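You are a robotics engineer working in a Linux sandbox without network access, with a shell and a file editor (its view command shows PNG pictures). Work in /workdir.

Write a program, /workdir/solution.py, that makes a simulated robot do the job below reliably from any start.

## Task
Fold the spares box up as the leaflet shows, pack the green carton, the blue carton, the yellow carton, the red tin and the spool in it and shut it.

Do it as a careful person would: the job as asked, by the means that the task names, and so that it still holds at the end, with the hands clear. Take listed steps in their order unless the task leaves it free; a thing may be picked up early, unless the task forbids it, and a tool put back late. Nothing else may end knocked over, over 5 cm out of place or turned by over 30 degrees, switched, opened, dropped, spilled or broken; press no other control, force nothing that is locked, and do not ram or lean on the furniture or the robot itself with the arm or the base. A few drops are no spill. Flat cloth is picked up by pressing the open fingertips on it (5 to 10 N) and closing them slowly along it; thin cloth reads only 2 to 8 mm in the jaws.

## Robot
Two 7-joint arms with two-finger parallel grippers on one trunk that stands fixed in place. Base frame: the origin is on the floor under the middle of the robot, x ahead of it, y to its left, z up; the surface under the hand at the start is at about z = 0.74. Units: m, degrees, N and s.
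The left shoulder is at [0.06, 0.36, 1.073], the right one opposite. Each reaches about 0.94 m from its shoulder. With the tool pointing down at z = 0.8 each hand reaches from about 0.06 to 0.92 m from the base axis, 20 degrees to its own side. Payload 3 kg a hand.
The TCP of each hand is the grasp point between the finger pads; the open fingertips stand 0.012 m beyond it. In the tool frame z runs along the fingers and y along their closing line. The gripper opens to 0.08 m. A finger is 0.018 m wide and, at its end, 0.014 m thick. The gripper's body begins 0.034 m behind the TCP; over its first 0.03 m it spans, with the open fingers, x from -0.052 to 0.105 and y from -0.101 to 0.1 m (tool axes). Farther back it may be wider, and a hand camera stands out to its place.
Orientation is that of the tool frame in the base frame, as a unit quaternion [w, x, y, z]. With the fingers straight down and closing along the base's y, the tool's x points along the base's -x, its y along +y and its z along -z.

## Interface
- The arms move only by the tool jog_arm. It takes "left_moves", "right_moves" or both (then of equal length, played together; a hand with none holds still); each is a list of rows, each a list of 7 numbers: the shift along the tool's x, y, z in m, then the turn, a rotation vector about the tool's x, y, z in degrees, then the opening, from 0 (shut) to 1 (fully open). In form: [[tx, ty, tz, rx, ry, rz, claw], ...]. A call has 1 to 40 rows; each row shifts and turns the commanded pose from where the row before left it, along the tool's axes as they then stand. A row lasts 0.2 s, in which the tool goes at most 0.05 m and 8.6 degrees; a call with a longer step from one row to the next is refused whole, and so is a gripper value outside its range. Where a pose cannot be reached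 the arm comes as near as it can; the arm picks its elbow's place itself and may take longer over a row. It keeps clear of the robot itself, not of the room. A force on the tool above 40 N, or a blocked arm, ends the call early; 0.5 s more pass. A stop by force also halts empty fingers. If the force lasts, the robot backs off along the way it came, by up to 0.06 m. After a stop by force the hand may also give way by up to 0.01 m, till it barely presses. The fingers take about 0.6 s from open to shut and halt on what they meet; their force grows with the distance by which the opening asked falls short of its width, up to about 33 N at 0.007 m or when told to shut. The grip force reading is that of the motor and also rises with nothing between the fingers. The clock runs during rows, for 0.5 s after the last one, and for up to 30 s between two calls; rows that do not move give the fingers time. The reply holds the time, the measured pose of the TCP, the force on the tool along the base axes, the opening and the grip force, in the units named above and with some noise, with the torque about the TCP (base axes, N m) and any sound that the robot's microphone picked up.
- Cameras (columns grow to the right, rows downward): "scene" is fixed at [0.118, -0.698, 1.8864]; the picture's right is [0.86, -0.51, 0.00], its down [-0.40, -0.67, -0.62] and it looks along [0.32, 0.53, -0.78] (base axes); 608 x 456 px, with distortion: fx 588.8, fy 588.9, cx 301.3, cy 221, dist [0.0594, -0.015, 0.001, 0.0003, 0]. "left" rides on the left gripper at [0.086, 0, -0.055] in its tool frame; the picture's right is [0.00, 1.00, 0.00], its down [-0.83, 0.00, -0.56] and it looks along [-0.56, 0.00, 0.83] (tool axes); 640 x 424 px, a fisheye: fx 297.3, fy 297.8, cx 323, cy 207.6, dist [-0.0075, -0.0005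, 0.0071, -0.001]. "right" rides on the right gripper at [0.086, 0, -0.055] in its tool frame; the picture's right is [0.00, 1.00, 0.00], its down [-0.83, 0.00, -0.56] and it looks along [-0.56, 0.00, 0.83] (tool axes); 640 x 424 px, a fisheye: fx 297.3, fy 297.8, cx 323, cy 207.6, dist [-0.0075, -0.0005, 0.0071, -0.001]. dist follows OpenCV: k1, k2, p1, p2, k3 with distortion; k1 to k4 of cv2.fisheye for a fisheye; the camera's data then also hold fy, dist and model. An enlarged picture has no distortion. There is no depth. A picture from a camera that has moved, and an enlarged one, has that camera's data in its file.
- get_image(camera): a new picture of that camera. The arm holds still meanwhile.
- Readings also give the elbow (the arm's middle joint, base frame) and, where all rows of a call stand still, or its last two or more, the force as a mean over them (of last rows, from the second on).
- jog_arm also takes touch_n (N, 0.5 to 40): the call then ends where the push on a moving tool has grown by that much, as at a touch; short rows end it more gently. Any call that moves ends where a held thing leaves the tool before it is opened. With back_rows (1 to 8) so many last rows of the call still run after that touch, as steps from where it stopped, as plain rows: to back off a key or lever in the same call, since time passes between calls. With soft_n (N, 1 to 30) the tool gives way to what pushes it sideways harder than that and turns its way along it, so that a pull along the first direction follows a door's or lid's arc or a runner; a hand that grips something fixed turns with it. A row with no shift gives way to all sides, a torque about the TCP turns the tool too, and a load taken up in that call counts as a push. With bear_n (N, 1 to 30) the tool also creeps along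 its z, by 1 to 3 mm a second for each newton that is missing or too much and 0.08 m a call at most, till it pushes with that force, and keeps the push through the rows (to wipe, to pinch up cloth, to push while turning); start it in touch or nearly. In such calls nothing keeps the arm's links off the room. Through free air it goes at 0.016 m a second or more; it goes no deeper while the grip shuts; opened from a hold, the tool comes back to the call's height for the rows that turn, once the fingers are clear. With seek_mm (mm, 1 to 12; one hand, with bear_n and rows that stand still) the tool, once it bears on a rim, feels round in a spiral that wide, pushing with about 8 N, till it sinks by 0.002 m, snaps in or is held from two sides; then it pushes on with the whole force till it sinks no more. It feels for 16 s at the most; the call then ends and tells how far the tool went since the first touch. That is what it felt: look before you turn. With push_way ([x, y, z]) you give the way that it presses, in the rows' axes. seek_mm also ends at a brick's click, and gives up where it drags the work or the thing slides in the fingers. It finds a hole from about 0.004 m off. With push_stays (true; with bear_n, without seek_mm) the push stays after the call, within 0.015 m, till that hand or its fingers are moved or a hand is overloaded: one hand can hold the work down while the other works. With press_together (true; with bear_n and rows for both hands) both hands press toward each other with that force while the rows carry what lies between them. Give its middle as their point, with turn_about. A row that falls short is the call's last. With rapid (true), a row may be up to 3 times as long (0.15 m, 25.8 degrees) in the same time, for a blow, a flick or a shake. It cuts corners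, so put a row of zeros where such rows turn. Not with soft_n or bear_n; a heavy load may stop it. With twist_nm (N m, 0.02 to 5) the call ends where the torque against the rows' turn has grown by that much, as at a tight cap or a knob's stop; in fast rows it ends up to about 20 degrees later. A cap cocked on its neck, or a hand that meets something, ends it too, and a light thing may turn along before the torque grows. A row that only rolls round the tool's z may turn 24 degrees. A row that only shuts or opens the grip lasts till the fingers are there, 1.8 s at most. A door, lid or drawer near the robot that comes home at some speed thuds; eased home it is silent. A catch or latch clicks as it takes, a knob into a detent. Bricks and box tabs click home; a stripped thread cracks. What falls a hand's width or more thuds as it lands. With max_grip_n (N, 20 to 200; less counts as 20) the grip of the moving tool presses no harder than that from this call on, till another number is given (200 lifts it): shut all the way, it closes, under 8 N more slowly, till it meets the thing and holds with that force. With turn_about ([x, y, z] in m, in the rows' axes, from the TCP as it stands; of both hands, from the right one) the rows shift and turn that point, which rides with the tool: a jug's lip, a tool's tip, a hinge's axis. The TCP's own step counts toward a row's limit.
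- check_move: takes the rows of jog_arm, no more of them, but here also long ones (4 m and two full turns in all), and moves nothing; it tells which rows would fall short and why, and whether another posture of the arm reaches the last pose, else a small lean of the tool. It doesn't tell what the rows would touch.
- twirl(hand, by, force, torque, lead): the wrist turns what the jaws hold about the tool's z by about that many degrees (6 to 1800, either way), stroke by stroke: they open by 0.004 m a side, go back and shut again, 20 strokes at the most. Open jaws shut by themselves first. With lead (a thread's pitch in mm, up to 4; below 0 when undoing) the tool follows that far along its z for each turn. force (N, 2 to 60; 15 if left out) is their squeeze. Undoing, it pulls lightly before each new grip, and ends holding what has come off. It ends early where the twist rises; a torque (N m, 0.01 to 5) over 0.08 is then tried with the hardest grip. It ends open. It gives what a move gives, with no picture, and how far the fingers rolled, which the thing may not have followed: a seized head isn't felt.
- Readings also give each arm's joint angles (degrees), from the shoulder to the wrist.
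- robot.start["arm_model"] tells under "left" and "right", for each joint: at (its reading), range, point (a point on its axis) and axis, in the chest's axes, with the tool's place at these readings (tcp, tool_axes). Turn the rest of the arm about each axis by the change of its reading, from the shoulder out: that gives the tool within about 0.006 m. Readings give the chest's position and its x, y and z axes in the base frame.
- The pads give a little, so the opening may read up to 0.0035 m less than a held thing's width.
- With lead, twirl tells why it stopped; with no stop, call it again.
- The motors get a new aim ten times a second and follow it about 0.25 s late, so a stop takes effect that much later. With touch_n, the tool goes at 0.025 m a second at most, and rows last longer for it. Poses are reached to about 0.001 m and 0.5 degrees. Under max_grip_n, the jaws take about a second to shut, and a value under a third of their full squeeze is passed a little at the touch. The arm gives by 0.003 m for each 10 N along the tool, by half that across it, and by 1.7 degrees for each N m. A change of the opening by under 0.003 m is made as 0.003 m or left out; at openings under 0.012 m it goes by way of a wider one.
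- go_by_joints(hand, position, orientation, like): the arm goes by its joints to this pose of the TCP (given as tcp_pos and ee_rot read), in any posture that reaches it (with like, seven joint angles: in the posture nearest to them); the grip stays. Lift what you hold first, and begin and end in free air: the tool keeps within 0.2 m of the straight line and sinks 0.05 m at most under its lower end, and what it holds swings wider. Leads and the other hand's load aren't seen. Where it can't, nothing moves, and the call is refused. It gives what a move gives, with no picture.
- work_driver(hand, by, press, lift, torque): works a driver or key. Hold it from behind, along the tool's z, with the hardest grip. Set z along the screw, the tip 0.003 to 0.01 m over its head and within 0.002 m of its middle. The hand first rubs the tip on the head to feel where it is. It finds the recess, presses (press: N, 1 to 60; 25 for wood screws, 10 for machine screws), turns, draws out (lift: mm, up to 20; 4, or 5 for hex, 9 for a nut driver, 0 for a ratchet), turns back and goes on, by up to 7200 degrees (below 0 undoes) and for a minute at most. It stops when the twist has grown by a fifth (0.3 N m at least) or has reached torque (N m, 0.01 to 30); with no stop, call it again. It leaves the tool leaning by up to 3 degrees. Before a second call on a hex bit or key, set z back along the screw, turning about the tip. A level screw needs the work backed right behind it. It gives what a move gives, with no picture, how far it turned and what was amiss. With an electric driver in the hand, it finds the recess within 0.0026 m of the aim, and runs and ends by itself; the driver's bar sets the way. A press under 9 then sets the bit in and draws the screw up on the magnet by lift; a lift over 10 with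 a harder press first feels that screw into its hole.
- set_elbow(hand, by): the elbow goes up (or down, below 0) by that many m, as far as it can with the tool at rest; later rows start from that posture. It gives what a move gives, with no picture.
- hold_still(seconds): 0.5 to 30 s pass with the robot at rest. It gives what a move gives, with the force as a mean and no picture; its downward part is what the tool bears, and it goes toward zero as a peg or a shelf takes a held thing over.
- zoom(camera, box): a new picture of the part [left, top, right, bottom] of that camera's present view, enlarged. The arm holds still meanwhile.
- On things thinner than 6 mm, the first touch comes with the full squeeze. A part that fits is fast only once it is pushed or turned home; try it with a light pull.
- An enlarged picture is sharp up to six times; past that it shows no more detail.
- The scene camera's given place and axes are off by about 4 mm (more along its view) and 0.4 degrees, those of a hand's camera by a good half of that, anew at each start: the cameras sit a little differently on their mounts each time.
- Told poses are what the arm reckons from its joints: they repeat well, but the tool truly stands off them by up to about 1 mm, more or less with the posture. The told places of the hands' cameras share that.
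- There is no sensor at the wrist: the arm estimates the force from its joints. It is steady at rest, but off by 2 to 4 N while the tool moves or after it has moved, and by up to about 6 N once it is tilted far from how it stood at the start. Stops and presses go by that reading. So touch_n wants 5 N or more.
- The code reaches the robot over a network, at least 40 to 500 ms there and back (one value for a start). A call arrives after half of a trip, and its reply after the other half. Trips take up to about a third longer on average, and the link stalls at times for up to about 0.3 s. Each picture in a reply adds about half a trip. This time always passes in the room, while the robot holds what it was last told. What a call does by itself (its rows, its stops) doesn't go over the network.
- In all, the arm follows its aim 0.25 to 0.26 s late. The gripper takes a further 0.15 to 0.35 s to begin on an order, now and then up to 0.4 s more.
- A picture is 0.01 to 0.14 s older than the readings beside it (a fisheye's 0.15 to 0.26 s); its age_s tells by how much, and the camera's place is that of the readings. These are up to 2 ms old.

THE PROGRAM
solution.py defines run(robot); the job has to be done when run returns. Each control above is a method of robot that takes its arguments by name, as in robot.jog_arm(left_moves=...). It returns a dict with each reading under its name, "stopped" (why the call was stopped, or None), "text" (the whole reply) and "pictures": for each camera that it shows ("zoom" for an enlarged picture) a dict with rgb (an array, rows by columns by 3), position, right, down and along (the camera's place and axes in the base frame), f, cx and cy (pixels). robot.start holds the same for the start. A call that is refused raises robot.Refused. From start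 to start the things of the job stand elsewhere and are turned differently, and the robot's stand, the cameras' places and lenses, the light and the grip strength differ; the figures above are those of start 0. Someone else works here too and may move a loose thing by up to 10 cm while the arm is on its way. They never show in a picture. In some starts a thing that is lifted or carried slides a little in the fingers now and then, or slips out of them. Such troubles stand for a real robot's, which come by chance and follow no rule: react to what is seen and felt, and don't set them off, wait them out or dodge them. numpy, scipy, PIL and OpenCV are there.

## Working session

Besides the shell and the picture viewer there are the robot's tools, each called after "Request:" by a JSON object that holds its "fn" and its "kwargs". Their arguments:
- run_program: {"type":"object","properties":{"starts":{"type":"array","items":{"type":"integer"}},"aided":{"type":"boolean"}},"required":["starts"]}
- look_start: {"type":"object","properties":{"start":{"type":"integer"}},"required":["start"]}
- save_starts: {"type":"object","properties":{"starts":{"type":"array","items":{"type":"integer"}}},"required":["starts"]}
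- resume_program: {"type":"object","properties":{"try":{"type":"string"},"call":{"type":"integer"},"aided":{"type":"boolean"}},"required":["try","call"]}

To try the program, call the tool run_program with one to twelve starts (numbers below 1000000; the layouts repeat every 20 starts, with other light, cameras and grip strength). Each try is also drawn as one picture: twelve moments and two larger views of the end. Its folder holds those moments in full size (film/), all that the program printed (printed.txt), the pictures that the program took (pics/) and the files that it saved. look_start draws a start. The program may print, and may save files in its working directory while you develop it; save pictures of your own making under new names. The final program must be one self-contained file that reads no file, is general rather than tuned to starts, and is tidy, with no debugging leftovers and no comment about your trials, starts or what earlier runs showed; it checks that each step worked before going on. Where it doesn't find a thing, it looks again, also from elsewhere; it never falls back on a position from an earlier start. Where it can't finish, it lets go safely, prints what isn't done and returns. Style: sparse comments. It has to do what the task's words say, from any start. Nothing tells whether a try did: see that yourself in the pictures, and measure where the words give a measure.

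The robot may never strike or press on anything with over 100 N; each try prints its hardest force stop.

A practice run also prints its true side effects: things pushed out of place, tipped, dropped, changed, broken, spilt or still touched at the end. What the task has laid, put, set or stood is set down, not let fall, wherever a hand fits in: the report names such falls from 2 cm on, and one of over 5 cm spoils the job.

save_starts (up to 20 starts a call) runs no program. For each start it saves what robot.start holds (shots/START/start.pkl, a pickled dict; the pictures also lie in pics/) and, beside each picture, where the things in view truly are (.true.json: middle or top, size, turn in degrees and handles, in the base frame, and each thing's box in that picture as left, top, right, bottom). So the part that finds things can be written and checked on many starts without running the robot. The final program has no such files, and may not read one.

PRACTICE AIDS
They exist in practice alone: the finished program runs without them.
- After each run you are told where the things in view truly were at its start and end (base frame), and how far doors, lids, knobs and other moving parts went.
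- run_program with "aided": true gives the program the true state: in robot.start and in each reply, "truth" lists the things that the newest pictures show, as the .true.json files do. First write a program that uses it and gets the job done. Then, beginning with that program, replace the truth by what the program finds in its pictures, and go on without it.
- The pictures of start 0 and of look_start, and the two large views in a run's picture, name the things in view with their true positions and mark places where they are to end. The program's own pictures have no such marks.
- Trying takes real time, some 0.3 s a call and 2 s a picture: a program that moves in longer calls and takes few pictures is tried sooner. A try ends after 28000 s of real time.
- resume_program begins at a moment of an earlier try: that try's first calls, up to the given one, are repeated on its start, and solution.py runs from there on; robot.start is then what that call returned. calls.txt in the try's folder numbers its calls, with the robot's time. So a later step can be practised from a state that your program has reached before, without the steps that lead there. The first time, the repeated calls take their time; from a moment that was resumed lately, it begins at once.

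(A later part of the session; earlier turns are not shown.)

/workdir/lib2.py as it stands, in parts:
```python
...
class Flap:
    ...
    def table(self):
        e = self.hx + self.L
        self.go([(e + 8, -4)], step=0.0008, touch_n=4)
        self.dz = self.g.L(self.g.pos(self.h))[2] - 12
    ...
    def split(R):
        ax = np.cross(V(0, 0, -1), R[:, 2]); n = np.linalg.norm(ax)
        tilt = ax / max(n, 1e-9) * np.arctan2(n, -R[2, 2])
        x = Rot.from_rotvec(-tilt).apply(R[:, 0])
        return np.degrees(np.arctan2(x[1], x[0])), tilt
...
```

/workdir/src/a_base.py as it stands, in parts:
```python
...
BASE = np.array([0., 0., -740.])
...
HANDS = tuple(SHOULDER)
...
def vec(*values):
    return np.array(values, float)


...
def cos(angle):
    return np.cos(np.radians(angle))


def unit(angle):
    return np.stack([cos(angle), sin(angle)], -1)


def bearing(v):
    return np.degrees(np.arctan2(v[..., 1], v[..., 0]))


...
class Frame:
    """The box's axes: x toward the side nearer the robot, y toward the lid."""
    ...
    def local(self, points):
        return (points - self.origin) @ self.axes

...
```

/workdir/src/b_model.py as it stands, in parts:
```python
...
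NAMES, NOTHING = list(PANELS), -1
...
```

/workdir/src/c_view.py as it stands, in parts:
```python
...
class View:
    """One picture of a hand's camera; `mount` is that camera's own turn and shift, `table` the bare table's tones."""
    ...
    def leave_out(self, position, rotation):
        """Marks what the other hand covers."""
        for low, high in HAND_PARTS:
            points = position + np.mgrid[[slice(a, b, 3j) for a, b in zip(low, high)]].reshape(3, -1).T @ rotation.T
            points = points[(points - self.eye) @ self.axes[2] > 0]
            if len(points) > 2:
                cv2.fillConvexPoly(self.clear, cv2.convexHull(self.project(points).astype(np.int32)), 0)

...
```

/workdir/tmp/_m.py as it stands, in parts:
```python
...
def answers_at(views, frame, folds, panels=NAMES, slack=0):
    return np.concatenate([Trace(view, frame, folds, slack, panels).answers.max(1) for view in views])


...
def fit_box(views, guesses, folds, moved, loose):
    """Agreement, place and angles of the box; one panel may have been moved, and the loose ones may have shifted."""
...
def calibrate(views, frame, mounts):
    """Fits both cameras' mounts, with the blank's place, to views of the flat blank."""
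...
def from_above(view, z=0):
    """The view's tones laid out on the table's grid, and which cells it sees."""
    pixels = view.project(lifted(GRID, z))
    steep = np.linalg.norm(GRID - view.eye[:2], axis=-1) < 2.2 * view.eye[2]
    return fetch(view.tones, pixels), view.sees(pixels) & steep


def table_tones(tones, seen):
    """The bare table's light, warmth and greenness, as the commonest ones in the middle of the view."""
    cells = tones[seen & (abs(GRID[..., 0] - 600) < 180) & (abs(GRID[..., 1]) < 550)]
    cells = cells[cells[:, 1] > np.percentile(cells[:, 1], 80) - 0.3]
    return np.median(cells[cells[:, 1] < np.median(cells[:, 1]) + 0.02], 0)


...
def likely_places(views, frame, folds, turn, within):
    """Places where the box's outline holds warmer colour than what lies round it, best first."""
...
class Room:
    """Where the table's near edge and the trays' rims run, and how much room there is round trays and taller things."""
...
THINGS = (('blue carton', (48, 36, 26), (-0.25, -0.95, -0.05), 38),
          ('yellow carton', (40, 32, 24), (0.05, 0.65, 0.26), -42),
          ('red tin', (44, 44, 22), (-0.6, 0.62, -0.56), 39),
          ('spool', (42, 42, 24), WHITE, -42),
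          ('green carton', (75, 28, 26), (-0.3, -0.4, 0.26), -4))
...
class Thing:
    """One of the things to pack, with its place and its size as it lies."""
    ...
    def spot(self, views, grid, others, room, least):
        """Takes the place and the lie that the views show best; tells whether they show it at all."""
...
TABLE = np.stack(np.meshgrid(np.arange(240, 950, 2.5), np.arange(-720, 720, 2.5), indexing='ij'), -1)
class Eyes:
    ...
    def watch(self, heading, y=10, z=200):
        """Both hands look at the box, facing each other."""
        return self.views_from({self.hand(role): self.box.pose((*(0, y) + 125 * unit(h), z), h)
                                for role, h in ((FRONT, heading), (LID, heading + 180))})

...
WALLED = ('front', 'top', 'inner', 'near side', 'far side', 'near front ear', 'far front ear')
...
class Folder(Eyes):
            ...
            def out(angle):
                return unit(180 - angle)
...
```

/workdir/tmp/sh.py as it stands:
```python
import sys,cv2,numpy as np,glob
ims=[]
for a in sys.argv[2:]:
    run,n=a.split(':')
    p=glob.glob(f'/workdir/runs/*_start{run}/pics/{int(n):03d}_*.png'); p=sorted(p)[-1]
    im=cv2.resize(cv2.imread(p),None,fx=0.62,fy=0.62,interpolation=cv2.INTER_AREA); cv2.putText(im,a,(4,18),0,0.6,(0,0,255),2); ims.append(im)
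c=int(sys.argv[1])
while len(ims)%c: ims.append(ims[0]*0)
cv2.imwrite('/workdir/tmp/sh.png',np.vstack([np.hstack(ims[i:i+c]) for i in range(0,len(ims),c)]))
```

```bash
cd /workdir && sed -n 1,135p src/j_folder.py; echo ......; grep -n "def " src/j_folder.py; sed -n '/def raise_flap/,/def lift_lid/p' src/j_folder.py
```

```text
class Finger:
    """A hand working at one panel, led by its fingertips' inner corner: (outward, height, lean)."""

    def __init__(self, arms, box, hand, heading, aside=0, gap=OPEN):
        self.arms, self.box, self.hand, self.heading, self.gap = arms, box, hand, heading, gap
        self.origin, self.out = vec(0, aside, 1), vec(*unit(heading), 0)

    def pose(self, x, z, lean=0):
        return self.box.pose(self.origin + x * self.out + (0, 0, z), self.heading, lean, self.gap, -9)

    def go(self, points, **options):
        return self.arms.go(self.hand, *(self.pose(*p) for p in points), **options)

    def push(self):
        return self.arms.force(self.hand) @ self.box.axes @ self.out

    def height(self):
        return self.arms.position(self.hand)[2] - 12 - self.table

    def feel_table(self, x):
        for _ in range(3):
            self.go([(x, 4.5)])
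            if self.go([(x, -5)], step=0.8, touch_n=4):
                height = self.arms.position(self.hand)[2] - 12
                if abs(height - 1) < 2.5:
                    self.origin[2] = self.table = height
                    return self.arms.press(*self.arms.pressing)  # a hard touch takes the other hand's push off
        raise Trouble('the table was not felt where it should be')

    def preload(self, edge, force):
        """Skims the table up to a flat panel's cut edge and presses on it; tells how far in the finger is aimed."""
        self.go([(edge + 4, 2.5)], step=3, wait=1)
        self.go([(edge + 2, SKIM + 0.5)], step=1, wait=2)
        idle, depth = self.push(), 4
        self.origin[2] -= np.clip(self.height() - SKIM - 0.5, -0.3, 1)
        self.go([(edge + 1.5, SKIM)], step=1)
        while True:
            self.go([(edge - depth, SKIM)], step=1, wait=2)
            missing = force - (self.push() - idle)
            if missing < 1.5 or depth > 10:
                return depth
            depth += min(3, missing / 1.6)

    def turn_up(self, hinge, length, start, end, leaning=((45, 110), (0, 20)), dwell=0):
        """Folds a panel from `start` to `end`; a flat one is first lifted by friction on its edge."""
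        edge, depth = hinge + length, 4
        if start < 9:
            self.feel_table(edge + 9)
            depth = self.preload(edge, 14)
            self.go([(hinge - depth + length * (cos(a) - a / 400), SKIM + length * sin(a)) for a in (8, 16, 24, 32)])
            self.go([(edge + 7, 0.4 * length), (edge + 7, 4)])
            depth = min(self.preload(edge, 7), 9)

        def arc(angle):
            lean = np.interp(angle, *leaning)
            if angle < 90 - lean:
                overlap = np.interp(angle, (10, 80), (6, 9))
                point = length * unit(angle) + 1.5 * unit(angle - 90) - overlap * unit(90 - lean)
            else:
                point = (length - np.interp(angle, (120, 170), (9, 6))) * unit(angle) + 1.5 * unit(angle - 90)
            return hinge + point[0] - np.interp(angle, (30, 80), (depth, 1)), max(1.5 + point[1], 2.2), lean

        first = max(18 if length < 60 else 9, start - 10)
        if start >= 9:
            self.go([(edge + 9, arc(first)[1])])
        self.go([arc(a) for a in (*np.arange(first, end, 9), end)], step=8 if length < 60 else 12, wait=5 * dwell)
        self.go([arc(a) for a in np.arange(end - 15, 0.45 * end - 15, -18)], step=15)
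        self.go([(edge + 9, length + 30, 5)])

    def flatten(self, hinge, length, start, end):
        """Presses a raised panel over onto its neighbour, so that it will stay upright."""
        def arc(angle):
            x, z = (length - 7) * unit(angle) + 1.5 * unit(angle - 90)
            return hinge + x, 1.5 + z, np.interp(angle, (120, 165), (15, 0))

        x, z, lean = arc(start - 10)
        self.go([(x + 12, length + 20, lean), (x + 12, z, lean)])
        self.go([arc(a) for a in (*np.arange(start - 10, end, 15), end)], step=8, wait=5)
        self.arms.settle(self.hand, 5)
        self.go([arc(a) for a in (160, 140, 120, 100, 80, 65)] + [(hinge + 20, length + 30, 15)], step=12)


SKIM = 1.1
WALLED = ('front', 'top', 'inner', 'near side', 'far side', 'near front ear', 'far front ear')
SLIP = (1.1, 1.1, 1.2)


class Folder(Eyes):
    """The hand work on the box."""

    def finger(self, role, *args):
        return Finger(self.arms, self.box, self.hand(role), *args)

    def hold(self, role, point, heading, lean, force, gap=OPEN, other=None):
        """Pins the box with the fingertips, while the other hand goes to watch and sees that it is still there."""
        arms, hand = self.arms, self.hand(role)

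        def above(height):
            return self.box.pose(vec(*point) + (0, 0, height), heading, lean, gap, 9)

        arms.fly({hand: above(75), **({} if other is None else {self.hand(1 - role): other})})
        if arms.go(hand, above(4), touch_n=12):
            raise Trouble('the holding hand met something early')
        arms.go(hand, above(-1), step=0.8)
        arms.press(hand, force)
        if arms.force(hand)[2] < force - 7:
            raise Trouble('the holding hand found no support')
        if other is not None:
            self.confirm(self.hand(1 - role))

    def let_go(self, role):
        self.arms.release(self.hand(role), 20)
        self.arms.go(self.hand(role), self.arms.shifted(self.hand(role), 55))

    def slide(self, goal):
        """Slides the box over the table: by its front wall once that stands, else under both hands' fingertips."""
        arms, start = self.arms, self.box
        walled = self.folds['inner'] > 60

        def at(share, height, gap=30):
            box = Frame(start.place + share * (goal.place - start.place) * (1 if walled else SLIP), start.mirror)
            if walled:
                return {self.hand(FRONT): box.pose((0, -65.5, 28 + height), 0, 0, gap)}
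            return {self.hand(FRONT): box.pose((0, -135 if self.folds['front'] < 5 else -15, CARD + height), -90),
                    self.hand(LID): box.pose((0, 200, CARD + height), 90)}

        def lead(*waypoints, **options):
            return arms.follow({hand: [poses[hand] for poses in waypoints] for hand in waypoints[0]}, **options)

        if walled:
            arms.park(self.hand(LID))
        arms.fly(at(0, 75))
        if lead(at(0, 30), at(0, 4), touch_n=12):
......
6:    def __init__(self, arms, box, hand, heading, aside=0, gap=OPEN):
10:    def pose(self, x, z, lean=0):
13:    def go(self, points, **options):
16:    def push(self):
19:    def height(self):
22:    def feel_table(self, x):
32:    def preload(self, edge, force):
46:    def turn_up(self, hinge, length, start, end, leaning=((45, 110), (0, 20)), dwell=0):
56:        def arc(angle):
72:    def flatten(self, hinge, length, start, end):
74:        def arc(angle):
93:    def finger(self, role, *args):
96:    def hold(self, role, point, heading, lean, force, gap=OPEN, other=None):
100:        def above(height):
113:    def let_go(self, role):
117:    def slide(self, goal):
122:        def at(share, height, gap=30):
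129:        def lead(*waypoints, **options):
144:    def raise_side(self, name):
153:    def turn_ear(self, name):
160:        def at(x, y, angle, lean, z=8, gap=gap):
163:        def swing(angle, off=0, z=8):
179:    def raise_front(self):
186:    def roll_front(self):
191:        def at(y, z):
194:        def roll(front, inner, radius=36):
195:            def out(angle):
224:    def pinch_front(self, *way_in):
228:        def move(gap, z, lean=-21, step=5):
245:    def seat_front(self):
259:    def wing_finger(self, name, hold_x):
265:    def raise_wing(self, name):
271:    def crease_wing(self, name):
277:    def raise_flap(self):
285:    def lift_lid(self):
289:        def at(share, gap=0, up=9):
305:    def raise_lid(self):
320:    def lid_point(self, back, lid):
326:    def shut_lid(self):
349:    def tuck_flap(self):
    def raise_flap(self):
        """Folds the flap only part way: sprung against the front wall it keeps the lid shut."""
        self.hold(FRONT, (0, 150, CARD), -90, 25, 26, other=self.finger(LID, 90).pose(280, 140, 12))
        finger = self.finger(LID, 90)
        finger.go([(283, 45)])
        finger.turn_up(FLAP_Y, 34, self.folds['flap'], 117, ((45, 110), (0, 25)))
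        self.let_go(FRONT)

    def lift_lid(self):
```

```bash
cd /workdir && head -3 runs/107_start121/calls.txt | cut -c1-250; tail -130 runs/107_start121/calls.txt | cut -c1-70 | awk '{printf "%s | ", $0} END {print ""}' | cut -c1-6000; ls runs/107_start121/pics | grep png | tail -24 | tr '\n' ' '; cat src/z_dev.py | head -150
```

```text
1 1.6 s jog_arm
2 3.0 s jog_arm
3 3.8 s jog_arm
491 842.2 s jog_arm | 492 843.8 s jog_arm | 493 844.8 s jog_arm | 494 844.9 s get_image | 495 846.2 s jog_arm | 496 847.2 s jog_arm | 497 849.8 s jog_arm | 498 851.5 s jog_arm | 499 852.7 s jog_arm | 500 854.3 s jog_arm | 501 855.1 s jog_arm | 502 857.3 s jog_arm | 503 858.7 s jog_arm | 504 860.1 s jog_arm | 505 861.3 s jog_arm | 506 862.5 s jog_arm | 507 864.1 s jog_arm | 508 865.7 s jog_arm | 509 867.9 s jog_arm | 510 869.5 s jog_arm | 511 872.5 s jog_arm | 512 874.1 s jog_arm | 513 875.1 s jog_arm | 514 877.1 s jog_arm | 515 878.3 s jog_arm | 516 881.0 s jog_arm | 517 882.1 s set_elbow | 518 883.1 s jog_arm | 519 885.1 s jog_arm | 520 885.2 s get_image | 521 885.4 s get_image | 522 887.7 s jog_arm | 523 889.1 s jog_arm | 524 890.2 s set_elbow | 525 891.4 s jog_arm | 526 895.6 s jog_arm | 527 897.6 s jog_arm | 528 899.2 s jog_arm | 529 900.2 s jog_arm | 530 900.3 s get_image | 531 901.6 s jog_arm | 532 902.8 s jog_arm | 533 905.1 s jog_arm | 534 906.7 s jog_arm | 535 907.9 s jog_arm | 536 909.5 s jog_arm | 537 910.3 s jog_arm | 538 912.5 s jog_arm | 539 914.2 s jog_arm | 540 915.8 s jog_arm | 541 917.4 s jog_arm | 542 918.8 s jog_arm | 543 919.8 s jog_arm | 544 921.0 s jog_arm | 545 922.6 s jog_arm | 546 923.6 s jog_arm | 547 925.9 s jog_arm | 548 927.5 s jog_arm | 549 929.1 s jog_arm | 550 930.7 s jog_arm | 551 933.7 s jog_arm | 552 935.1 s jog_arm | 553 936.9 s jog_arm | 554 938.9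 s jog_arm | 555 939.9 s jog_arm | 556 942.7 s jog_arm | 557 943.7 s set_elbow | 558 944.9 s jog_arm | 559 945.9 s set_elbow | 560 947.9 s jog_arm | 561 948.0 s get_image | 562 948.2 s get_image | 563 949.8 s jog_arm | 564 951.9 s jog_arm | 565 953.0 s set_elbow | 566 954.9 s jog_arm | 567 958.4 s jog_arm | 568 960.4 s jog_arm | 569 962.0 s jog_arm | 570 963.8 s jog_arm | 571 963.9 s get_image | 572 965.2 s jog_arm | 573 966.0 s jog_arm | 574 969.2 s jog_arm | 575 970.6 s jog_arm | 576 971.6 s jog_arm | 577 973.7 s jog_arm | 578 974.7 s jog_arm | 579 977.4 s jog_arm | 580 978.5 s set_elbow | 581 979.5 s jog_arm | 582 980.7 s jog_arm | 583 980.8 s get_image | 584 981.0 s get_image | 585 983.4 s jog_arm | 586 984.7 s jog_arm | 587 985.8 s set_elbow | 588 987.7 s jog_arm | 589 991.2 s jog_arm | 590 993.2 s jog_arm | 591 994.8 s jog_arm | 592 996.6 s jog_arm | 593 996.7 s get_image | 594 998.1 s jog_arm | 595 999.1 s jog_arm | 596 1002.3 s jog_arm | 597 1003.7 s jog_arm | 598 1004.7 s jog_arm | 599 1006.7 s jog_arm | 600 1007.8 s jog_arm | 601 1009.9 s jog_arm | 602 1011.7 s jog_arm | 603 1012.8 s set_elbow | 604 1014.8 s jog_arm | 605 1014.9 s get_image | 606 1015.1 s get_image | 607 1017.9 s jog_arm | 608 1018.9 s jog_arm | 609 1021.3 s jog_arm | 610 1022.3 s jog_arm | 611 1023.9 s jog_arm | 612 1025.9 s jog_arm | 613 1027.2 s jog_arm | 614 1028.4 s jog_arm | 615 1029.5 s set_elbow | 616 1031.0 s jog_arm | 617 1032.5 s jog_arm | 618 1033.7 s jog_arm | 619 1034.7 s set_elbow | 620 1035.5 s jog_arm | 
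459_left.png 460_right.png 467_left.png 491_left.png 492_right.png 499_left.png 508_left.png 509_right.png 530_left.png 531_right.png 534_left.png 535_right.png 545_right.png 572_left.png 573_right.png 582_right.png 614_left.png 615_right.png 624_right.png 637_left.png 638_right.png 647_right.png 659_left.png 660_right.png 

import pickle, sys, os, copy
TRUE = {'front': 'front wall', 'top': 'wall top', 'inner': 'inner wall', 'back': 'back wall', 'lid': 'lid', 'flap': 'lid flap'}
def true_name(n, m):
    if n in TRUE: return 'spares box ' + TRUE[n]
    side, part = n.split(' ', 1)
    return 'spares box ' + ('right ' if (side == 'near') == (m > 0) else 'left ') + ('lid wing' if part == 'wing' else part)
def abbr(n): return ''.join(w[0] for w in n.split()) if ' ' in n else n[:3]

def joints(r): return [[round(a) for a in v] for k, v in r.items() if 'joint angles' in k]

class Spy:
    def __init__(self, robot):
        self.robot, self.start, self.calls, self.T, self.job = robot, robot.start, RESUME[1] if RESUME else 0, {}, None
        self.Refused = robot.Refused
        self.log = open('trace.txt', 'w'); self.texts = open('texts.txt', 'w'); self.last = {}; self.eat(robot.start)
    def eat(self, r):
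        self.T.update({t['name']: t for t in r.get('truth', [])}); self.r = r
    def truth(self):
        b = self.T['spares box']; m = self.job.box.mirror
        return Frame((b['centre'][0] * 1000, b['centre'][1] * 1000, b['yaw']), m), {n: self.T.get(true_name(n, m), {}).get('now', self.job.folds[n]) for n in NAMES[1:]}
    def __getattr__(self, name):
        def call(**kw):
            r = getattr(self.robot, name)(**kw); self.calls += 1; self.eat(r)
            f, who = sys._getframe(1), []
            while f and len(who) < 2:
                if f.f_code.co_name not in ('jog', 'follow', 'go', 'snap', 'cross', 'fly', '<listcomp>', 'views_from', 'grip', '<lambda>'): who.append(f'{f.f_code.co_name}:{f.f_lineno}')
                f = f.f_back
            s = f"{self.calls} t{r.get('t', 0):.0f} {name[:3]} {'<'.join(who)}"; box = self.job and self.job.box
            if box and name == 'jog_arm':
                for h in HANDS:
                    if h + '_moves' in kw:
                        p = np.array(r[h + '_tcp_pos']) * 1000 + BASE; F = np.array(r.get(h + '_mean force', r[h + '_contact_force']))
                        s += f" {h[0]}{np.round(box.local(p), 1).tolist()} e{np.round((p - self.job.arms.aim[h][0]) @ box.axes, 1).tolist()} F{np.round(F @ box.axes).astype(int).tolist()} g{r[h + '_finger_gap'] * 1000:.0f}"
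                if self.T:
                    tb, tf = self.truth()
                    s += ' |' + ''.join(f' {abbr(n)}={a:.0f}' for n, a in tf.items() if abs(a - self.last.get(n, 0)) > 1.5)
                    self.last.update({n: a for n, a in tf.items() if abs(a - self.last.get(n, 0)) > 1.5})
                    d = box.local(tb.origin); s += f" box[{d[0]:.0f},{d[1]:.0f},{wrap(tb.place[2] - box.place[2]):.0f}]" + (f" tilt{self.T['spares box']['tilt']}" if self.T['spares box']['tilt'] else '')
            if r.get('stopped'): s += ' STOP ' + str(r['stopped'])[:150]
            for l in r['text'].split('\n'):
                if 'reach' in l or 'sound' in l.lower() or 'click' in l or 'thud' in l: s += ' // ' + l[:200]
            if 'reach' in s or name == 'go_by_joints': s += ' Q' + str(joints(r))
            elif name != 'get_image' and any(q[5] < 15 or q[3] < 35 or abs(q[6] + 45) > 158 or max(abs(q[0]), abs(q[2])) > 155 for q in joints(r)): s += ' EDGE' + str(joints(r))
            print(s.replace(', ', ','), file=self.log, flush=True)
            print(self.calls, name, {k: v for k, v in kw.items() if 'moves' not in k}, r['text'], file=self.texts, flush=True)
            return r
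        return call

class Dev(Job):
    looks = []
    def note(self, *a): print('   #', *a, file=self.robot.log, flush=True)
    def snap(self, hand):
        v = Job.snap(self, hand); self.shots.append(v); return v
    def record(self, tag, was):
        a = self.arms; tb, tf = self.robot.truth() if self.robot.T and self.box else (None, None)
        self.looks.append(dict(tag=tag, call=self.robot.calls, pics=[(v.hand, v.picture) for v in self.shots[-2:]], mounts=copy.deepcopy(self.mounts),
                               hands={h: (a.position(h), a.rotation(h), a.gap(h)) for h in HANDS}, table=self.table,
                               place=tb and tb.place, folds=tf, mirror=self.box and self.box.mirror, was=was, got=(self.box.place, dict(self.folds)),
                               things=[copy.deepcopy(t.__dict__) for t in self.things], T={k: v for k, v in self.robot.T.items() if 'now' not in v}))
        return tb, tf
    def look(self, stance, moved=None):
        was = self.box.place, dict(self.folds); self.shots = []
        try: Job.look(self, stance, moved)
        finally:
            if self.shots:
                tb, tf = self.record(('look', stance, moved), was)
                msg = f'look {len(self.shots)} fit {agreement(self.shots[-2:], self.box, self.folds):.2f} ' + ' '.join(f'{abbr(n)}={a:.0f}' for n, a in self.folds.items() if abs(a - was[1][n]) > 3)
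                if tb:
                    e = self.box.place - tb.place; e[2] = wrap(e[2]); bad = [f'{abbr(n)}={self.folds[n]:.0f}/{tf[n]:.0f}' for n in tf if abs(tf[n] - self.folds[n]) > 14]
                    msg += f' err {e.round(1)} {bad}'
                    if bad or abs(e).max() > 3.5: print(self.robot.calls, msg)
                self.note(msg)
        self.mark()
    def confirm(self, hand, *a):
        was = self.box.place, dict(self.folds); self.shots = []
        try:
            box = Job.confirm(self, hand, *a); self.note(f'confirm {agreement(self.shots, box, self.folds, *a[1:]):.2f}', box.local(self.box.origin).round(1)); return box
        finally: self.record(('confirm', *a), was)
    def find(self, thing):
        was = copy.deepcopy(thing.__dict__); self.shots = []
        try: Job.find(self, thing)
        finally:
            self.record(('find', thing.name), was); t = self.robot.T.get(thing.name); p = thing.place
            msg = f"find {thing.name} {len(self.shots)} {thing.size} local {self.box.local(vec(*p[:2], 0)).round()}"
            if t: msg += f" err {(p[:2] - np.array(t['centre'][:2]) * 1000).round(1)} {wrap(p[2] - t['yaw'], 180):.0f} z{t['centre'][2] * 1000 - 740:.0f} tilt{t['tilt']}"
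            self.note(msg)
            if thing.astray and self.folds['back'] > 10: print(self.robot.calls, msg)
    def route(self, thing, start, goal, *load):
        r = Job.route(self, thing, start, goal, *load)
        if load: self.note('route', ' '.join(f'{x:.0f},{y:.0f},{z:.0f},{wrap(h - self.box.place[2]):.0f}' for (x, y, z), h in zip(self.box.local(r[::4, :3]), r[::4, 3])))
        return r
    drops = None
    def drop_test(self, seed, count=2):
        self.rng = np.random.default_rng(seed); self.drops = {t.name: count for t in self.things}; self.fill()
    def carry(self, thing, goal, width, depth):
        if not self.drops or not self.drops[thing.name] or abs(goal[2] - OVER_WALLS) > 0.01: return Job.carry(self, thing, goal, width, depth)
        self.drops[thing.name] -= 1
        arms, hand, rng = self.arms, self.porter(thing), self.rng
        start = arms.shifted(hand, max(0, depth + 24 - arms.pose[hand][2]))
        poses = self.route(thing, start, vec(*goal[:5], width), np.hypot(*thing.size[:2]) / 2, depth) * (1, 1, 1, 1, 1, 0)
        arms.go(hand, vec(*start[:2], poses[0, 2], *start[3:]), step=15)
        n = rng.choice(len(poses), p=(poses[:, 2] > 55) / np.sum(poses[:, 2] > 55)); lean = -rng.choice([0, 20, 50, 70])
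        arms.go(hand, *poses[:n + 1], step=25)
        arms.go(hand, poses[n] + (0, 0, 12 - lean / 2, 0, 0, 0))
        with suppress(Trouble): arms.go(hand, arms.pose[hand] + (0, 0, 0, 0, lean, 0))
        arms.grip(hand, OPEN); arms.go(hand, arms.pose[hand] * (1, 1, 1, 1, 0, 1))
        print('DROP', thing.name, self.box.local(poses[n, :3]).round(), lean)
        raise Slip('dropped')
    def mark(self):
        self.states[self.robot.calls] = copy.deepcopy({k: v for k, v in self.__dict__.items() if k not in ('stand', 'robot', 'arms', 'states', 'room', 'box', 'shots', 'views', 'things')} | {'things_': [t.__dict__ for t in self.things], 'place': self.box.place, 'mirror': self.box.mirror, 'arms_': (self.arms.aim, self.arms.pose, self.arms.clicks)})
    def step(self, what, stance, panel, done, act, tries=4):
        count = [0]
        def act2():
            count[0] += 1; self.note(what)
            if count[0] > 1: print(self.robot.calls, 'again:', what, {abbr(n): round(self.folds[n]) for n in family(panel)})
            act()
        Job.step(self, what, stance, panel, done, act2, min(tries, TRIES))
    def slide(self, goal):
        self.note('slide', self.box.place.round(), goal.place.round()); Job.slide(self, goal)
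    def withdraw(self):
        self.outs = getattr(self, 'outs', 0) + 1
        if max(t.misses for t in self.things) > TRIES + 2 or self.outs > 9 and not self.drops: raise KeyError('too many misses')
        print('  at call', self.robot.calls) if not self.drops else 0; Job.withdraw(self)

def run(robot):
    spy = Spy(robot); job = spy.job = Dev(spy); job.states = {}; job.shots = []
    try:
        if RESUME:
            S = pickle.load(open(f'/workdir/runs/{RESUME[0]}/looks.pkl', 'rb')); st = S['states'][RESUME[1]]
            job.room = Room.__new__(Room); job.room.__dict__.update(S['room']); job.room.rims = lifted(GRID[abs(job.room.low + 3) < 8], 15)
            job.box = Frame(st.pop('place'), st.pop('mirror')); job.arms.aim, job.arms.pose, job.arms.clicks = (*st.pop('arms_'), 0)[:3]; old = st.pop('things', None); new = st.pop('things_', None); job.__dict__.update(st)
            job.last_look = None
            for i, t in enumerate(job.things):
                if new: t.__dict__.update(new[i])
                else: t.place = old[t.name][0]; t.home = S['states'][min(S['states'])]['things'][t.name][0]
        else:
            job.survey()
        main(job); print('DONE', spy.calls)
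    except Trouble as t:
        print('GAVE UP', t)
    except Exception as e:
        import traceback; print('CRASH', repr(e), [(f.name, f.lineno) for f in traceback.extract_tb(e.__traceback__)][-4:])
    finally:
        pickle.dump(dict(looks=job.looks, states=job.states, room=job.room and job.room.__dict__), open('looks.pkl', 'wb'))
```

```bash
cd /workdir && python3 tmp/sh.py 4 121:491 121:492 121:499 121:508 121:509 121:530 121:531 121:534 121:535 121:545 121:572 121:573 121:614 121:615 121:659 121:660; sed -n 135,145p src/j_folder.py; cat src/g_plan.py
```

```text
        if lead(at(0, 30), at(0, 4), touch_n=12):
            raise Trouble('a hand met something early')
        height, gap = (4, 6) if walled else (-5.5, OPEN)
        lead(at(0, height, gap), step=0.8, wait=4)
        self.move_box(goal)
        lead(*(at(share, height, gap) for share in np.linspace(0.1, 1, 10)), step=6 if walled else 2.5, turn=2)
        lead(at(1, 6), step=4, wait=4)
        lead(at(1, 75))

    def raise_side(self, name):
        role = FRONT if name == 'near side' else LID


FRONT, LID = 0, 1
# For each stage the box's yaws, seen from the lid hand's shoulder, that keep the arms apart,
# and its outermost poses: hand, fingertip, heading, lean.
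STAGES = {
    'sides': ((100, 128), [(FRONT, (152, 0, 0), 0, 0), (LID, (-152, 0, 0), 180, 0), (LID, (-108, 0, 35), 180, 20),
                           (LID, (-50, 0, 3), 180, 20), (FRONT, (50, 0, 3), 0, 20), (FRONT, (0, -145, 3), -90, 0)]),
    'near ears': ((116, 160), [(FRONT, (144, -88, 8), -42, 14), (LID, (144, 88, 8), 42, 14),
                               (FRONT, (98, 0, 75), -90, 0), (LID, (98, 0, 75), 90, 0),
                               (FRONT, (0, -145, 3), -90, 10), (LID, (0, 145, 3), 90, 10)]),
    'far ears': ((106, 160), [(FRONT, (-144, -88, 8), 222, 14), (LID, (-144, 88, 8), 138, 14),
                              (FRONT, (-98, 0, 75), -90, 0), (LID, (-98, 0, 75), 90, 0),
                              (FRONT, (0, -145, 3), -90, 10), (LID, (0, 145, 3), 90, 10)]),
    'front': ((100, 160), [(FRONT, (0, -181, 0), -90, 0), (LID, (0, 180, 3), 90, 15), (LID, (0, 15, 3), 90, 8),
                           (FRONT, (0, -65, 9), 0, -21)]),
    'wings': ((100, 118), [(FRONT, (139, 188, 0), 0, 0), (LID, (-139, 188, 0), 180, 0), (LID, (-112, 188, 25), 180, 20),
                           (FRONT, (80, 188, 3), 0, 20), (FRONT, (0, -75, 60), 0, 0)]),
    'corners': ((106, 124), [(LID, (-88, -10, 44), 180, 20), (LID, (-55, -35, 30), 180, 20),
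                             (FRONT, (88, -10, 44), 0, 20)]),
    'aside': ((92, 150), [(FRONT, (0, -65, 28), 0, 0), (FRONT, (60, 0, 3), 0, 0)]),
    'lid': ((106, 124), [(LID, (0, 292, 0), 90, 0), (LID, (0, 274, 10), 90, 22), (LID, (0, 240, 10), 180, 0),
                         (LID, (-44, -30, 15), 90, 0), (LID, (44, -30, 15), 90, 0), (FRONT, (-45, 35, 15), -90, 0),
                         (FRONT, (0, -60, 52), -90, 45), (FRONT, (0, -179, 120), -90, 8)])}
HAND_HALF = (9, 54, 12), (-9, 54, 12), (9, 25, 12), (9, 65, -21), (20, 103, -34), (95, 16, -48), (112, 16, -66)
HAND_HULL = np.array([(x, s * y, z) for s in (1, -1) for x, y, z in HAND_HALF], float)


def placed(points, places, mirror):
    """Points in the box's axes, for each of many places of the box."""
    x, y, z = np.moveaxis(points * vec(mirror, 1, 1), -1, 0)
    px, py, yaw = places.T[:, :, None]
    c, s = cos(yaw), sin(yaw)
    return np.stack([px + c * x - s * y, py + s * x + c * y, z + 0 * px], -1)


def box_edges(folds):
    panel, _, flat, _ = MARKS
    R, t = (np.array(part)[panel] for part in zip(*panel_frames(folds).values()))
    return dot(R, flat[:, None]) + t


def box_rim(folds):
    return box_edges(folds)[MARKS[1] == NOTHING][::2]


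def strain(room, stage, places, mirror, folds, spare=0):
    """How badly each place suits a stage; 0 where everything has room, support and reach."""
    def short(margin):
        return np.maximum(spare - margin, 0) ** 2

    (low, high), poses = STAGES[stage]
    yaw = (places[:, 2] if mirror > 0 else 180 - places[:, 2]) % 360
    aslant = yaw - bearing(places[:, :2] * (1, mirror) - SHOULDER['right'][:2])
    total = short(3 * np.minimum(aslant - low, high - aslant))
    total += short(room.clearance(placed(box_rim(folds), places, mirror)).min(1) - 4)
    for role, point, heading, lean in poses:
        tcp, R = hand_pose(vec(*point), heading, lean)[:3], attitude(heading, lean)
        points = placed(np.vstack([tcp, tcp + R[:, 2], tcp + HAND_HULL @ R.T]), places, mirror)
        total += short(room.clearance(points[:, 2:]).min(1) - 4)
        hand, headings = HANDS[::mirror][role], (mirror * (yaw + heading))[:, None]
        total += short(slack(hand, points[:, 0], points[:, 1] - points[:, 0]))
        total += short(3 * (142 - abs(wrist_turn(hand, np.hstack([points[:, 0], headings])))))
        if point[2] <= CARD:
            total += short(room.support(points[:, 0]) - (25 if point[2] else 0))
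    return total


def better_place(room, stages, box, folds):
    """A place for the first of the stages, mindful of the others, that the box can slide to in a line."""
    here = box.place[None]
    now = strain(room, stages[0], here, box.mirror, folds)[0]
    if now < 10:
        return None
    x, y, yaw = np.mgrid[80:300:7., -150:151:7., 134:196:3.].reshape(3, -1)
    places = np.stack([room.edge[0] + x, here[0, 1] + y, yaw if box.mirror > 0 else 180 - yaw], 1)
    steps = places - here
    steps[:, 2] = wrap(steps[:, 2])
    need = strain(room, stages[0], places, box.mirror, folds)
    keep = np.argsort(need)[:4000]
    places, steps, need = places[keep], steps[keep], need[keep]
    cost = need + 0.03 * np.linalg.norm(steps * (1, 1, 3), axis=1)
    cost += 0.03 * strain(room, stages[0], places, box.mirror, folds, 20)
    for stage in stages[1:]:
        cost += np.minimum(0.2 * strain(room, stage, places, box.mirror, folds, 6), 20)
    rim = box_rim(folds)
    least = min(room.clearance(placed(rim, here, box.mirror)).min(), 4) - 1
    for share in np.linspace(0.1, 0.9, 9):
        cost += 20 * np.maximum(least - room.clearance(placed(rim, here + share * steps, box.mirror)).min(1), 0) ** 2
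    best = np.argmin(cost)
    return Frame(here[0] + steps[best], box.mirror) if need[best] < 0.6 * now else None


def place_away(room, point, box, folds):
    """A place that leaves the hand room at a point by the box, and that it can slide to without touching that point."""
    steps, edges = np.mgrid[-160:161:20., -200:201:20., -30:31:10.].reshape(3, -1).T, box_edges(folds)[::4]
    cost = 0.05 * np.linalg.norm(steps * (1, 1, 3), axis=1)
    for share in np.linspace(0.125, 1, 8):
        places = box.place + share * steps
        distances = np.linalg.norm(placed(edges, places, box.mirror)[..., :2] - point[:2], axis=-1)
        cost += strain(room, 'aside', places, box.mirror, folds)
        cost += np.maximum(40 - distances[:, edges[:, 2] < 30].min(1), 0) ** 2
    best = steps[np.argmin(cost - np.minimum(distances.min(1), 140))]
    return Frame(box.place + best, box.mirror) if best.any() else None
```

View /workdir/tmp/sh.png

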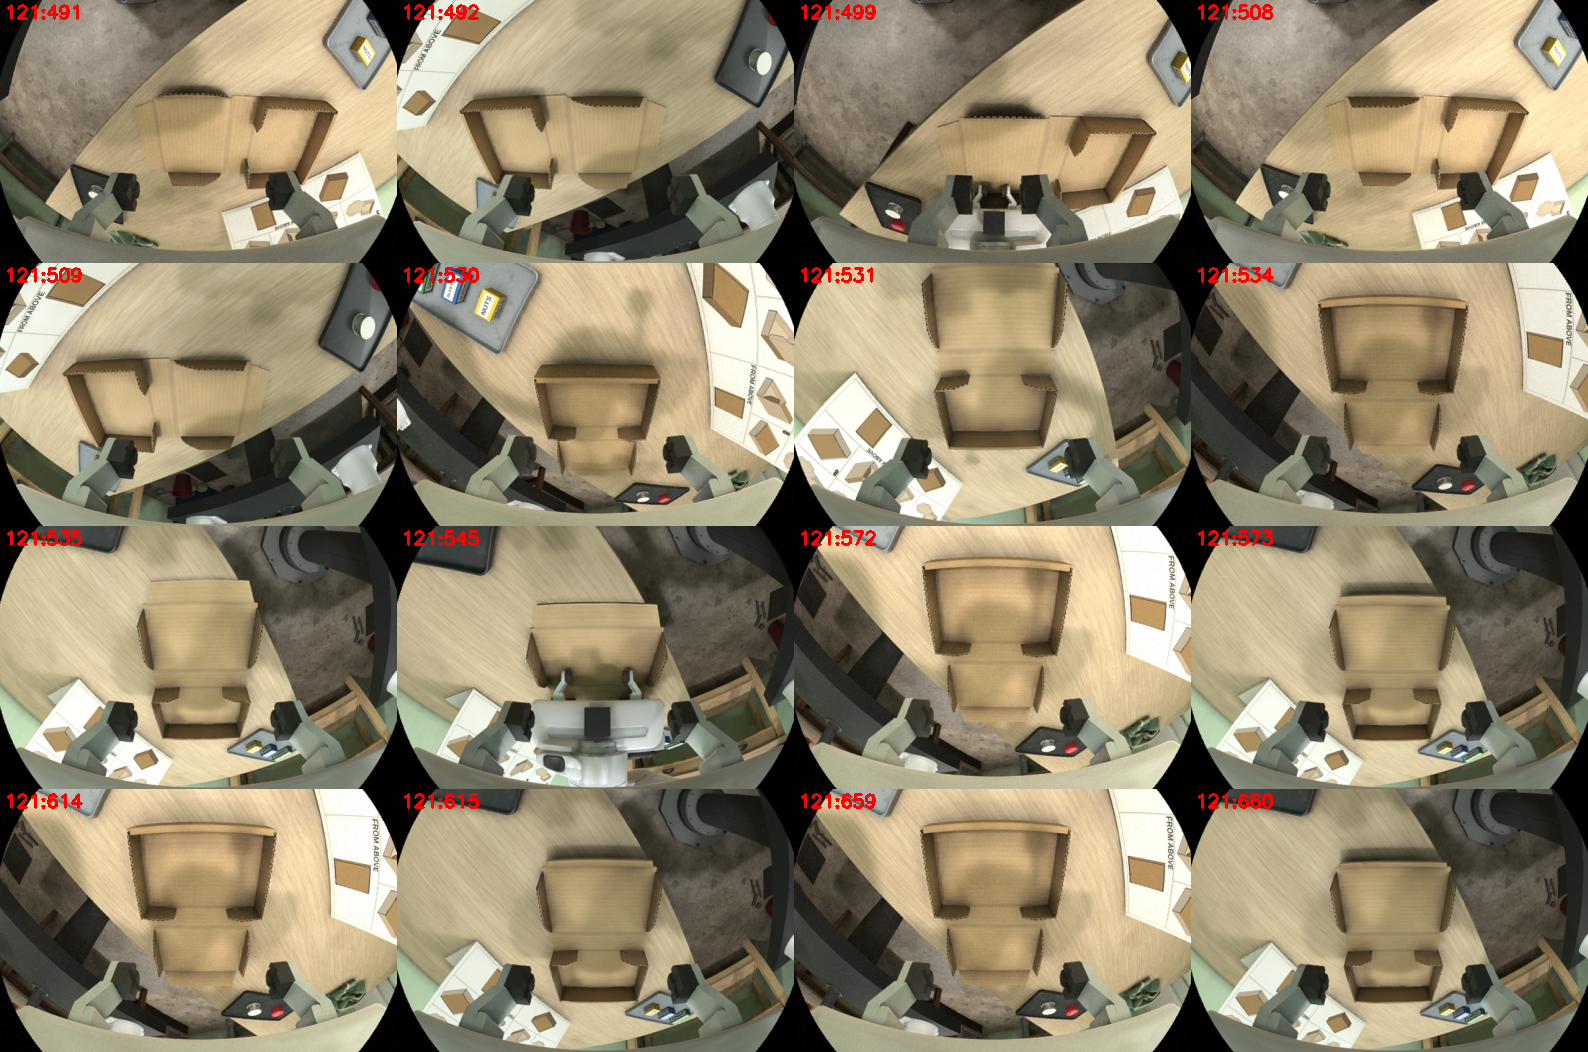

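```bash
cd /workdir && ls runs/107_start121/pics | head -20 | tr '\n' ' '; cat runs/107_start121/pics/573_right.json; ls tmp/*.py | tr '\n' ' '; ls runs/*/looks.pkl | wc -l; nproc; free -g | head -2
```

```text
000_left.json 000_left.png 000_right.json 000_right.png 000_scene.json 000_scene.png 019_left.json 019_left.png 020_right.json 020_right.png 027_left.json 027_left.png 028_right.json 028_right.png 038_left.json 038_left.png 039_right.json 039_right.png 059_left.json 059_left.png {"position": [0.4917, -0.2711, 1.0042], "right": [-0.8307, 0.5567, 0.0039], "down": [0.4624, 0.6861, 0.5618], "along": [0.31, 0.4685, -0.8273], "f": 297.3, "cx": 323.0, "cy": 207.6, "fy": 297.8, "dist": [-0.0075, -0.0005, 0.0071, -0.001], "model": "fisheye", "age_s": 0.173}tmp/_m.py tmp/chk.py tmp/d1.py tmp/d10.py tmp/d11.py tmp/d2.py tmp/d3.py tmp/d4.py tmp/d5.py tmp/d6.py tmp/d7.py tmp/d8.py tmp/d9.py tmp/dry.py tmp/dur.py tmp/dv.py tmp/e.py tmp/e1.py tmp/ed.py tmp/ev.py tmp/hand.py tmp/ik.py tmp/jt.py tmp/k1.py tmp/k2.py tmp/link.py tmp/ori.py tmp/p1.py tmp/p2.py tmp/pa.py tmp/plan.py tmp/plan2.py tmp/rect.py tmp/reg.py tmp/reg2.py tmp/reg3.py tmp/rooms.py tmp/sh.py tmp/st.py tmp/t1.py tmp/t2.py tmp/t3.py tmp/t4.py tmp/t5.py tmp/t6.py tmp/tc1.py tmp/tf1.py tmp/tk.py tmp/tk2.py tmp/top.py tmp/tr1.py tmp/ts1.py tmp/tt1.py tmp/tt2.py tmp/tt3.py tmp/tt4.py tmp/unused.py tmp/v1.py tmp/v10.py tmp/v11.py tmp/v12.py tmp/v13.py tmp/v14.py tmp/v15.py tmp/v16.py tmp/v2.py tmp/v20.py tmp/v21.py tmp/v3.py tmp/v4.py tmp/v5.py tmp/v6.py tmp/v7.py tmp/v8.py tmp/v9.py tmp/x_drag.py tmp/z2.py tmp/zone.py 86
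2
               total        used        free      shared  buff/cache   available
Mem:               3           0           3           0           0           3
```

```bash
cd /workdir && cat > tmp/replay.py <<'E'
"""Rebuilds the looks of a final run from its pictures."""
import sys, glob, os, json, pickle, numpy as np, cv2
sys.path.insert(0, '/workdir')
import importlib
S = importlib.import_module(os.environ.get('MOD', 'solution'))
globals().update({k: v for k, v in vars(S).items() if not k.startswith('__')})

def pics(run):
    return sorted((int(os.path.basename(p).split('_')[0]), os.path.basename(p).split('_')[1][:-4], p) for p in glob.glob(f'/workdir/runs/{run}/pics/*.png') if not os.path.basename(p).startswith('000'))
def load(p):
    d = json.load(open(p[:-4] + '.json')); d['rgb'] = cv2.imread(p)[..., ::-1]; return d
CAM = np.array([[0, 1, 0], [-0.83, 0, -0.56], [-0.56, 0, 0.83]])
def hand_of(d):
    A = np.array([d[k] for k in ('right', 'down', 'along')]); R = A.T @ CAM
    return np.array(d['position']) * 1000 + BASE - R @ vec(86, 0, -55), R
def pair(a, b, mounts, table):
    ds = load(a[2]), load(b[2]); out = []
    for i, (x, d) in enumerate(zip((a, b), ds)):
        v = View(x[1], d, mounts[x[1]], table[x[1]], 80); v.leave_out(*hand_of(ds[1 - i])); out.append(v)
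    return out
def pairs(run):
    P = pics(run); return [(a, b) for a, b in zip(P, P[1:]) if b[0] - a[0] == 1 and a[1] != b[1]]
def survey(run):
    f = f'/workdir/tmp/cache_{run}.pkl'
    if os.path.exists(f): return pickle.load(open(f, 'rb'))
    mounts = {h: np.zeros(6) for h in HANDS}; table = {h: np.zeros(3, np.float32) for h in HANDS}
    Q = pairs(run); views = pair(*Q[0], mounts, table) + pair(*Q[1], mounts, table)
    fit, box, _ = fit_box(views, likely_places(views[2:], Frame((560, 0, 180), 1), {}, 180, 330), {}, None, ())
    box = Frame(box.place, 1 if cos(box.place[2]) < 0 else -1)
    box = calibrate(views + pair(*Q[2], mounts, table), box, mounts)
    for v in views[2:]: v.table[:] = table_tones(*from_above(v))
    things = [Thing(*d) for d in THINGS]
    for t in sorted(things, key=lambda t: t.round): t.spot(views, TABLE, [o for o in things if o is not t], None, 0.1)
    room = Room(views, [t.place for t in things])
    r = dict(mounts=mounts, table=table, place=box.place, mirror=box.mirror, room=room.__dict__, things=[t.place for t in things])
    pickle.dump(r, open(f, 'wb')); return r
def stance_box(views, mirror):
    """The box's place as the program believed it, for a watch((-90, y))."""
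    p = [hand_of(v.picture)[0] for v in views]
    return (p[0] + p[1]) / 2, bearing(p[1] - p[0])
WALLS = dict.fromkeys(NAMES[1:], 89.5) | {'back': 0., 'lid': 0., 'flap': 0., 'near back ear': 84., 'far back ear': 84., 'near wing': 88., 'far wing': 88.}
E
cat > tmp/f1.py <<'E'
from replay import *
run='107_start121'; s=survey(run)
for a,b in pairs(run):
    if a[0]<533: continue
    views=pair(a,b,s['mounts'],s['table']); m,h=stance_box(views,1)
    box=Frame((*(m[:2]-120*unit(h)),h-90),s['mirror'])
    fit,box,folds=fit_box(views,[box],WALLS,'flap',['back','lid','flap','near wing','far wing','near back ear','far back ear'])
    print(a[0],round(fit,2),box.place.round(1),{k:round(v) for k,v in folds.items() if k not in WALLED})
    for v in views:
        print('  ',v.hand,box.local(v.eye).round(),' '.join(f"{x}:{np.sum(answers_at([v],box,{**folds,'flap':x},['flap'],1)-0.2):.0f}/{np.sum(answers_at([v],box,{**folds,'flap':x},NAMES,1)-0.2):.0f}" for x in range(0,100,8)))
E
cd tmp && python3 f1.py
```

```text
534 0.52 [ 673.9    4.4 -213.8] {'back': 0, 'lid': 0, 'flap': -4, 'near back ear': 84, 'near wing': 89, 'far back ear': 83, 'far wing': 87}
   left [ -0. -90. 266.] 0:15/192 8:2/179 16:-0/177 24:-2/176 32:-3/175 40:-4/174 48:-16/153 56:-16/153 64:-17/152 72:-17/152 80:-16/152 88:-17/152 96:-16/153
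   right [  1. 330. 265.] 0:22/219 8:-3/194 16:1/197 24:1/197 32:-3/194 40:-1/195 48:-9/182 56:-12/178 64:-13/177 72:-14/179 80:-13/184 88:-13/183 96:-12/184
572 0.51 [ 676.     5.5 -214.1] {'back': 0, 'lid': 0, 'flap': 2, 'near back ear': 83, 'near wing': 89, 'far back ear': 83, 'far wing': 87}
   left [  0. -89. 266.] 0:12/187 8:-0/175 16:5/179 24:9/184 32:10/185 40:9/184 48:10/188 56:9/186 64:8/184 72:6/183 80:6/182 88:5/181 96:-0/176
   right [ -2. 332. 264.] 0:19/215 8:-8/189 16:-7/189 24:-9/187 32:-8/188 40:-4/193 48:3/195 56:-18/175 64:-8/185 72:-4/196 80:-9/187 88:-11/186 96:-10/186
614 0.52 [ 676.1    5.  -214.2] {'back': 0, 'lid': 0, 'flap': 33, 'near back ear': 85, 'near wing': 89, 'far back ear': 84, 'far wing': 87}
   left [ -0. -91. 267.] 0:12/183 8:1/172 16:7/178 24:11/182 32:11/182 40:10/181 48:6/174 56:5/173 64:4/173 72:4/173 80:4/173 88:4/174 96:-0/170
   right [ -2. 330. 265.] 0:10/211 8:-11/190 16:-11/190 24:-7/194 32:-7/194 40:-11/191 48:-12/182 56:-4/190 64:-13/180 72:-10/193 80:-11/190 88:-12/190 96:-12/189
637 0.52 [ 676.1    4.8 -214.3] {'back': 0, 'lid': 0, 'flap': 33, 'near back ear': 84, 'near wing': 89, 'far back ear': 84, 'far wing': 87}
   left [ -0. -90. 267.] 0:13/190 8:-0/176 16:7/184 24:11/188 32:11/188 40:10/187 48:9/186 56:8/185 64:7/184 72:6/183 80:6/182 88:6/183 96:1/179
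   right [ -2. 331. 265.] 0:5/206 8:-10/191 16:-12/189 24:-10/190 32:-8/192 40:-11/189 48:-24/168 56:2/194 64:-15/177 72:-13/190 80:-14/186 88:-14/186 96:-13/187
659 0.53 [ 676.5    4.4 -214.4] {'back': 0, 'lid': 0, 'flap': 35, 'near back ear': 84, 'near wing': 89, 'far back ear': 83, 'far wing': 87}
   left [ -1. -89. 267.] 0:14/189 8:-0/174 16:6/181 24:11/185 32:11/186 40:11/185 48:13/190 56:12/189 64:10/187 72:9/186 80:8/185 88:7/184 96:3/180
   right [ -2. 331. 265.] 0:-2/198 8:-8/192 16:-10/190 24:-13/187 32:-4/196 40:-11/189 48:-23/169 56:0/192 64:-10/181 72:-13/191 80:-12/188 88:-12/188 96:-12/188
```

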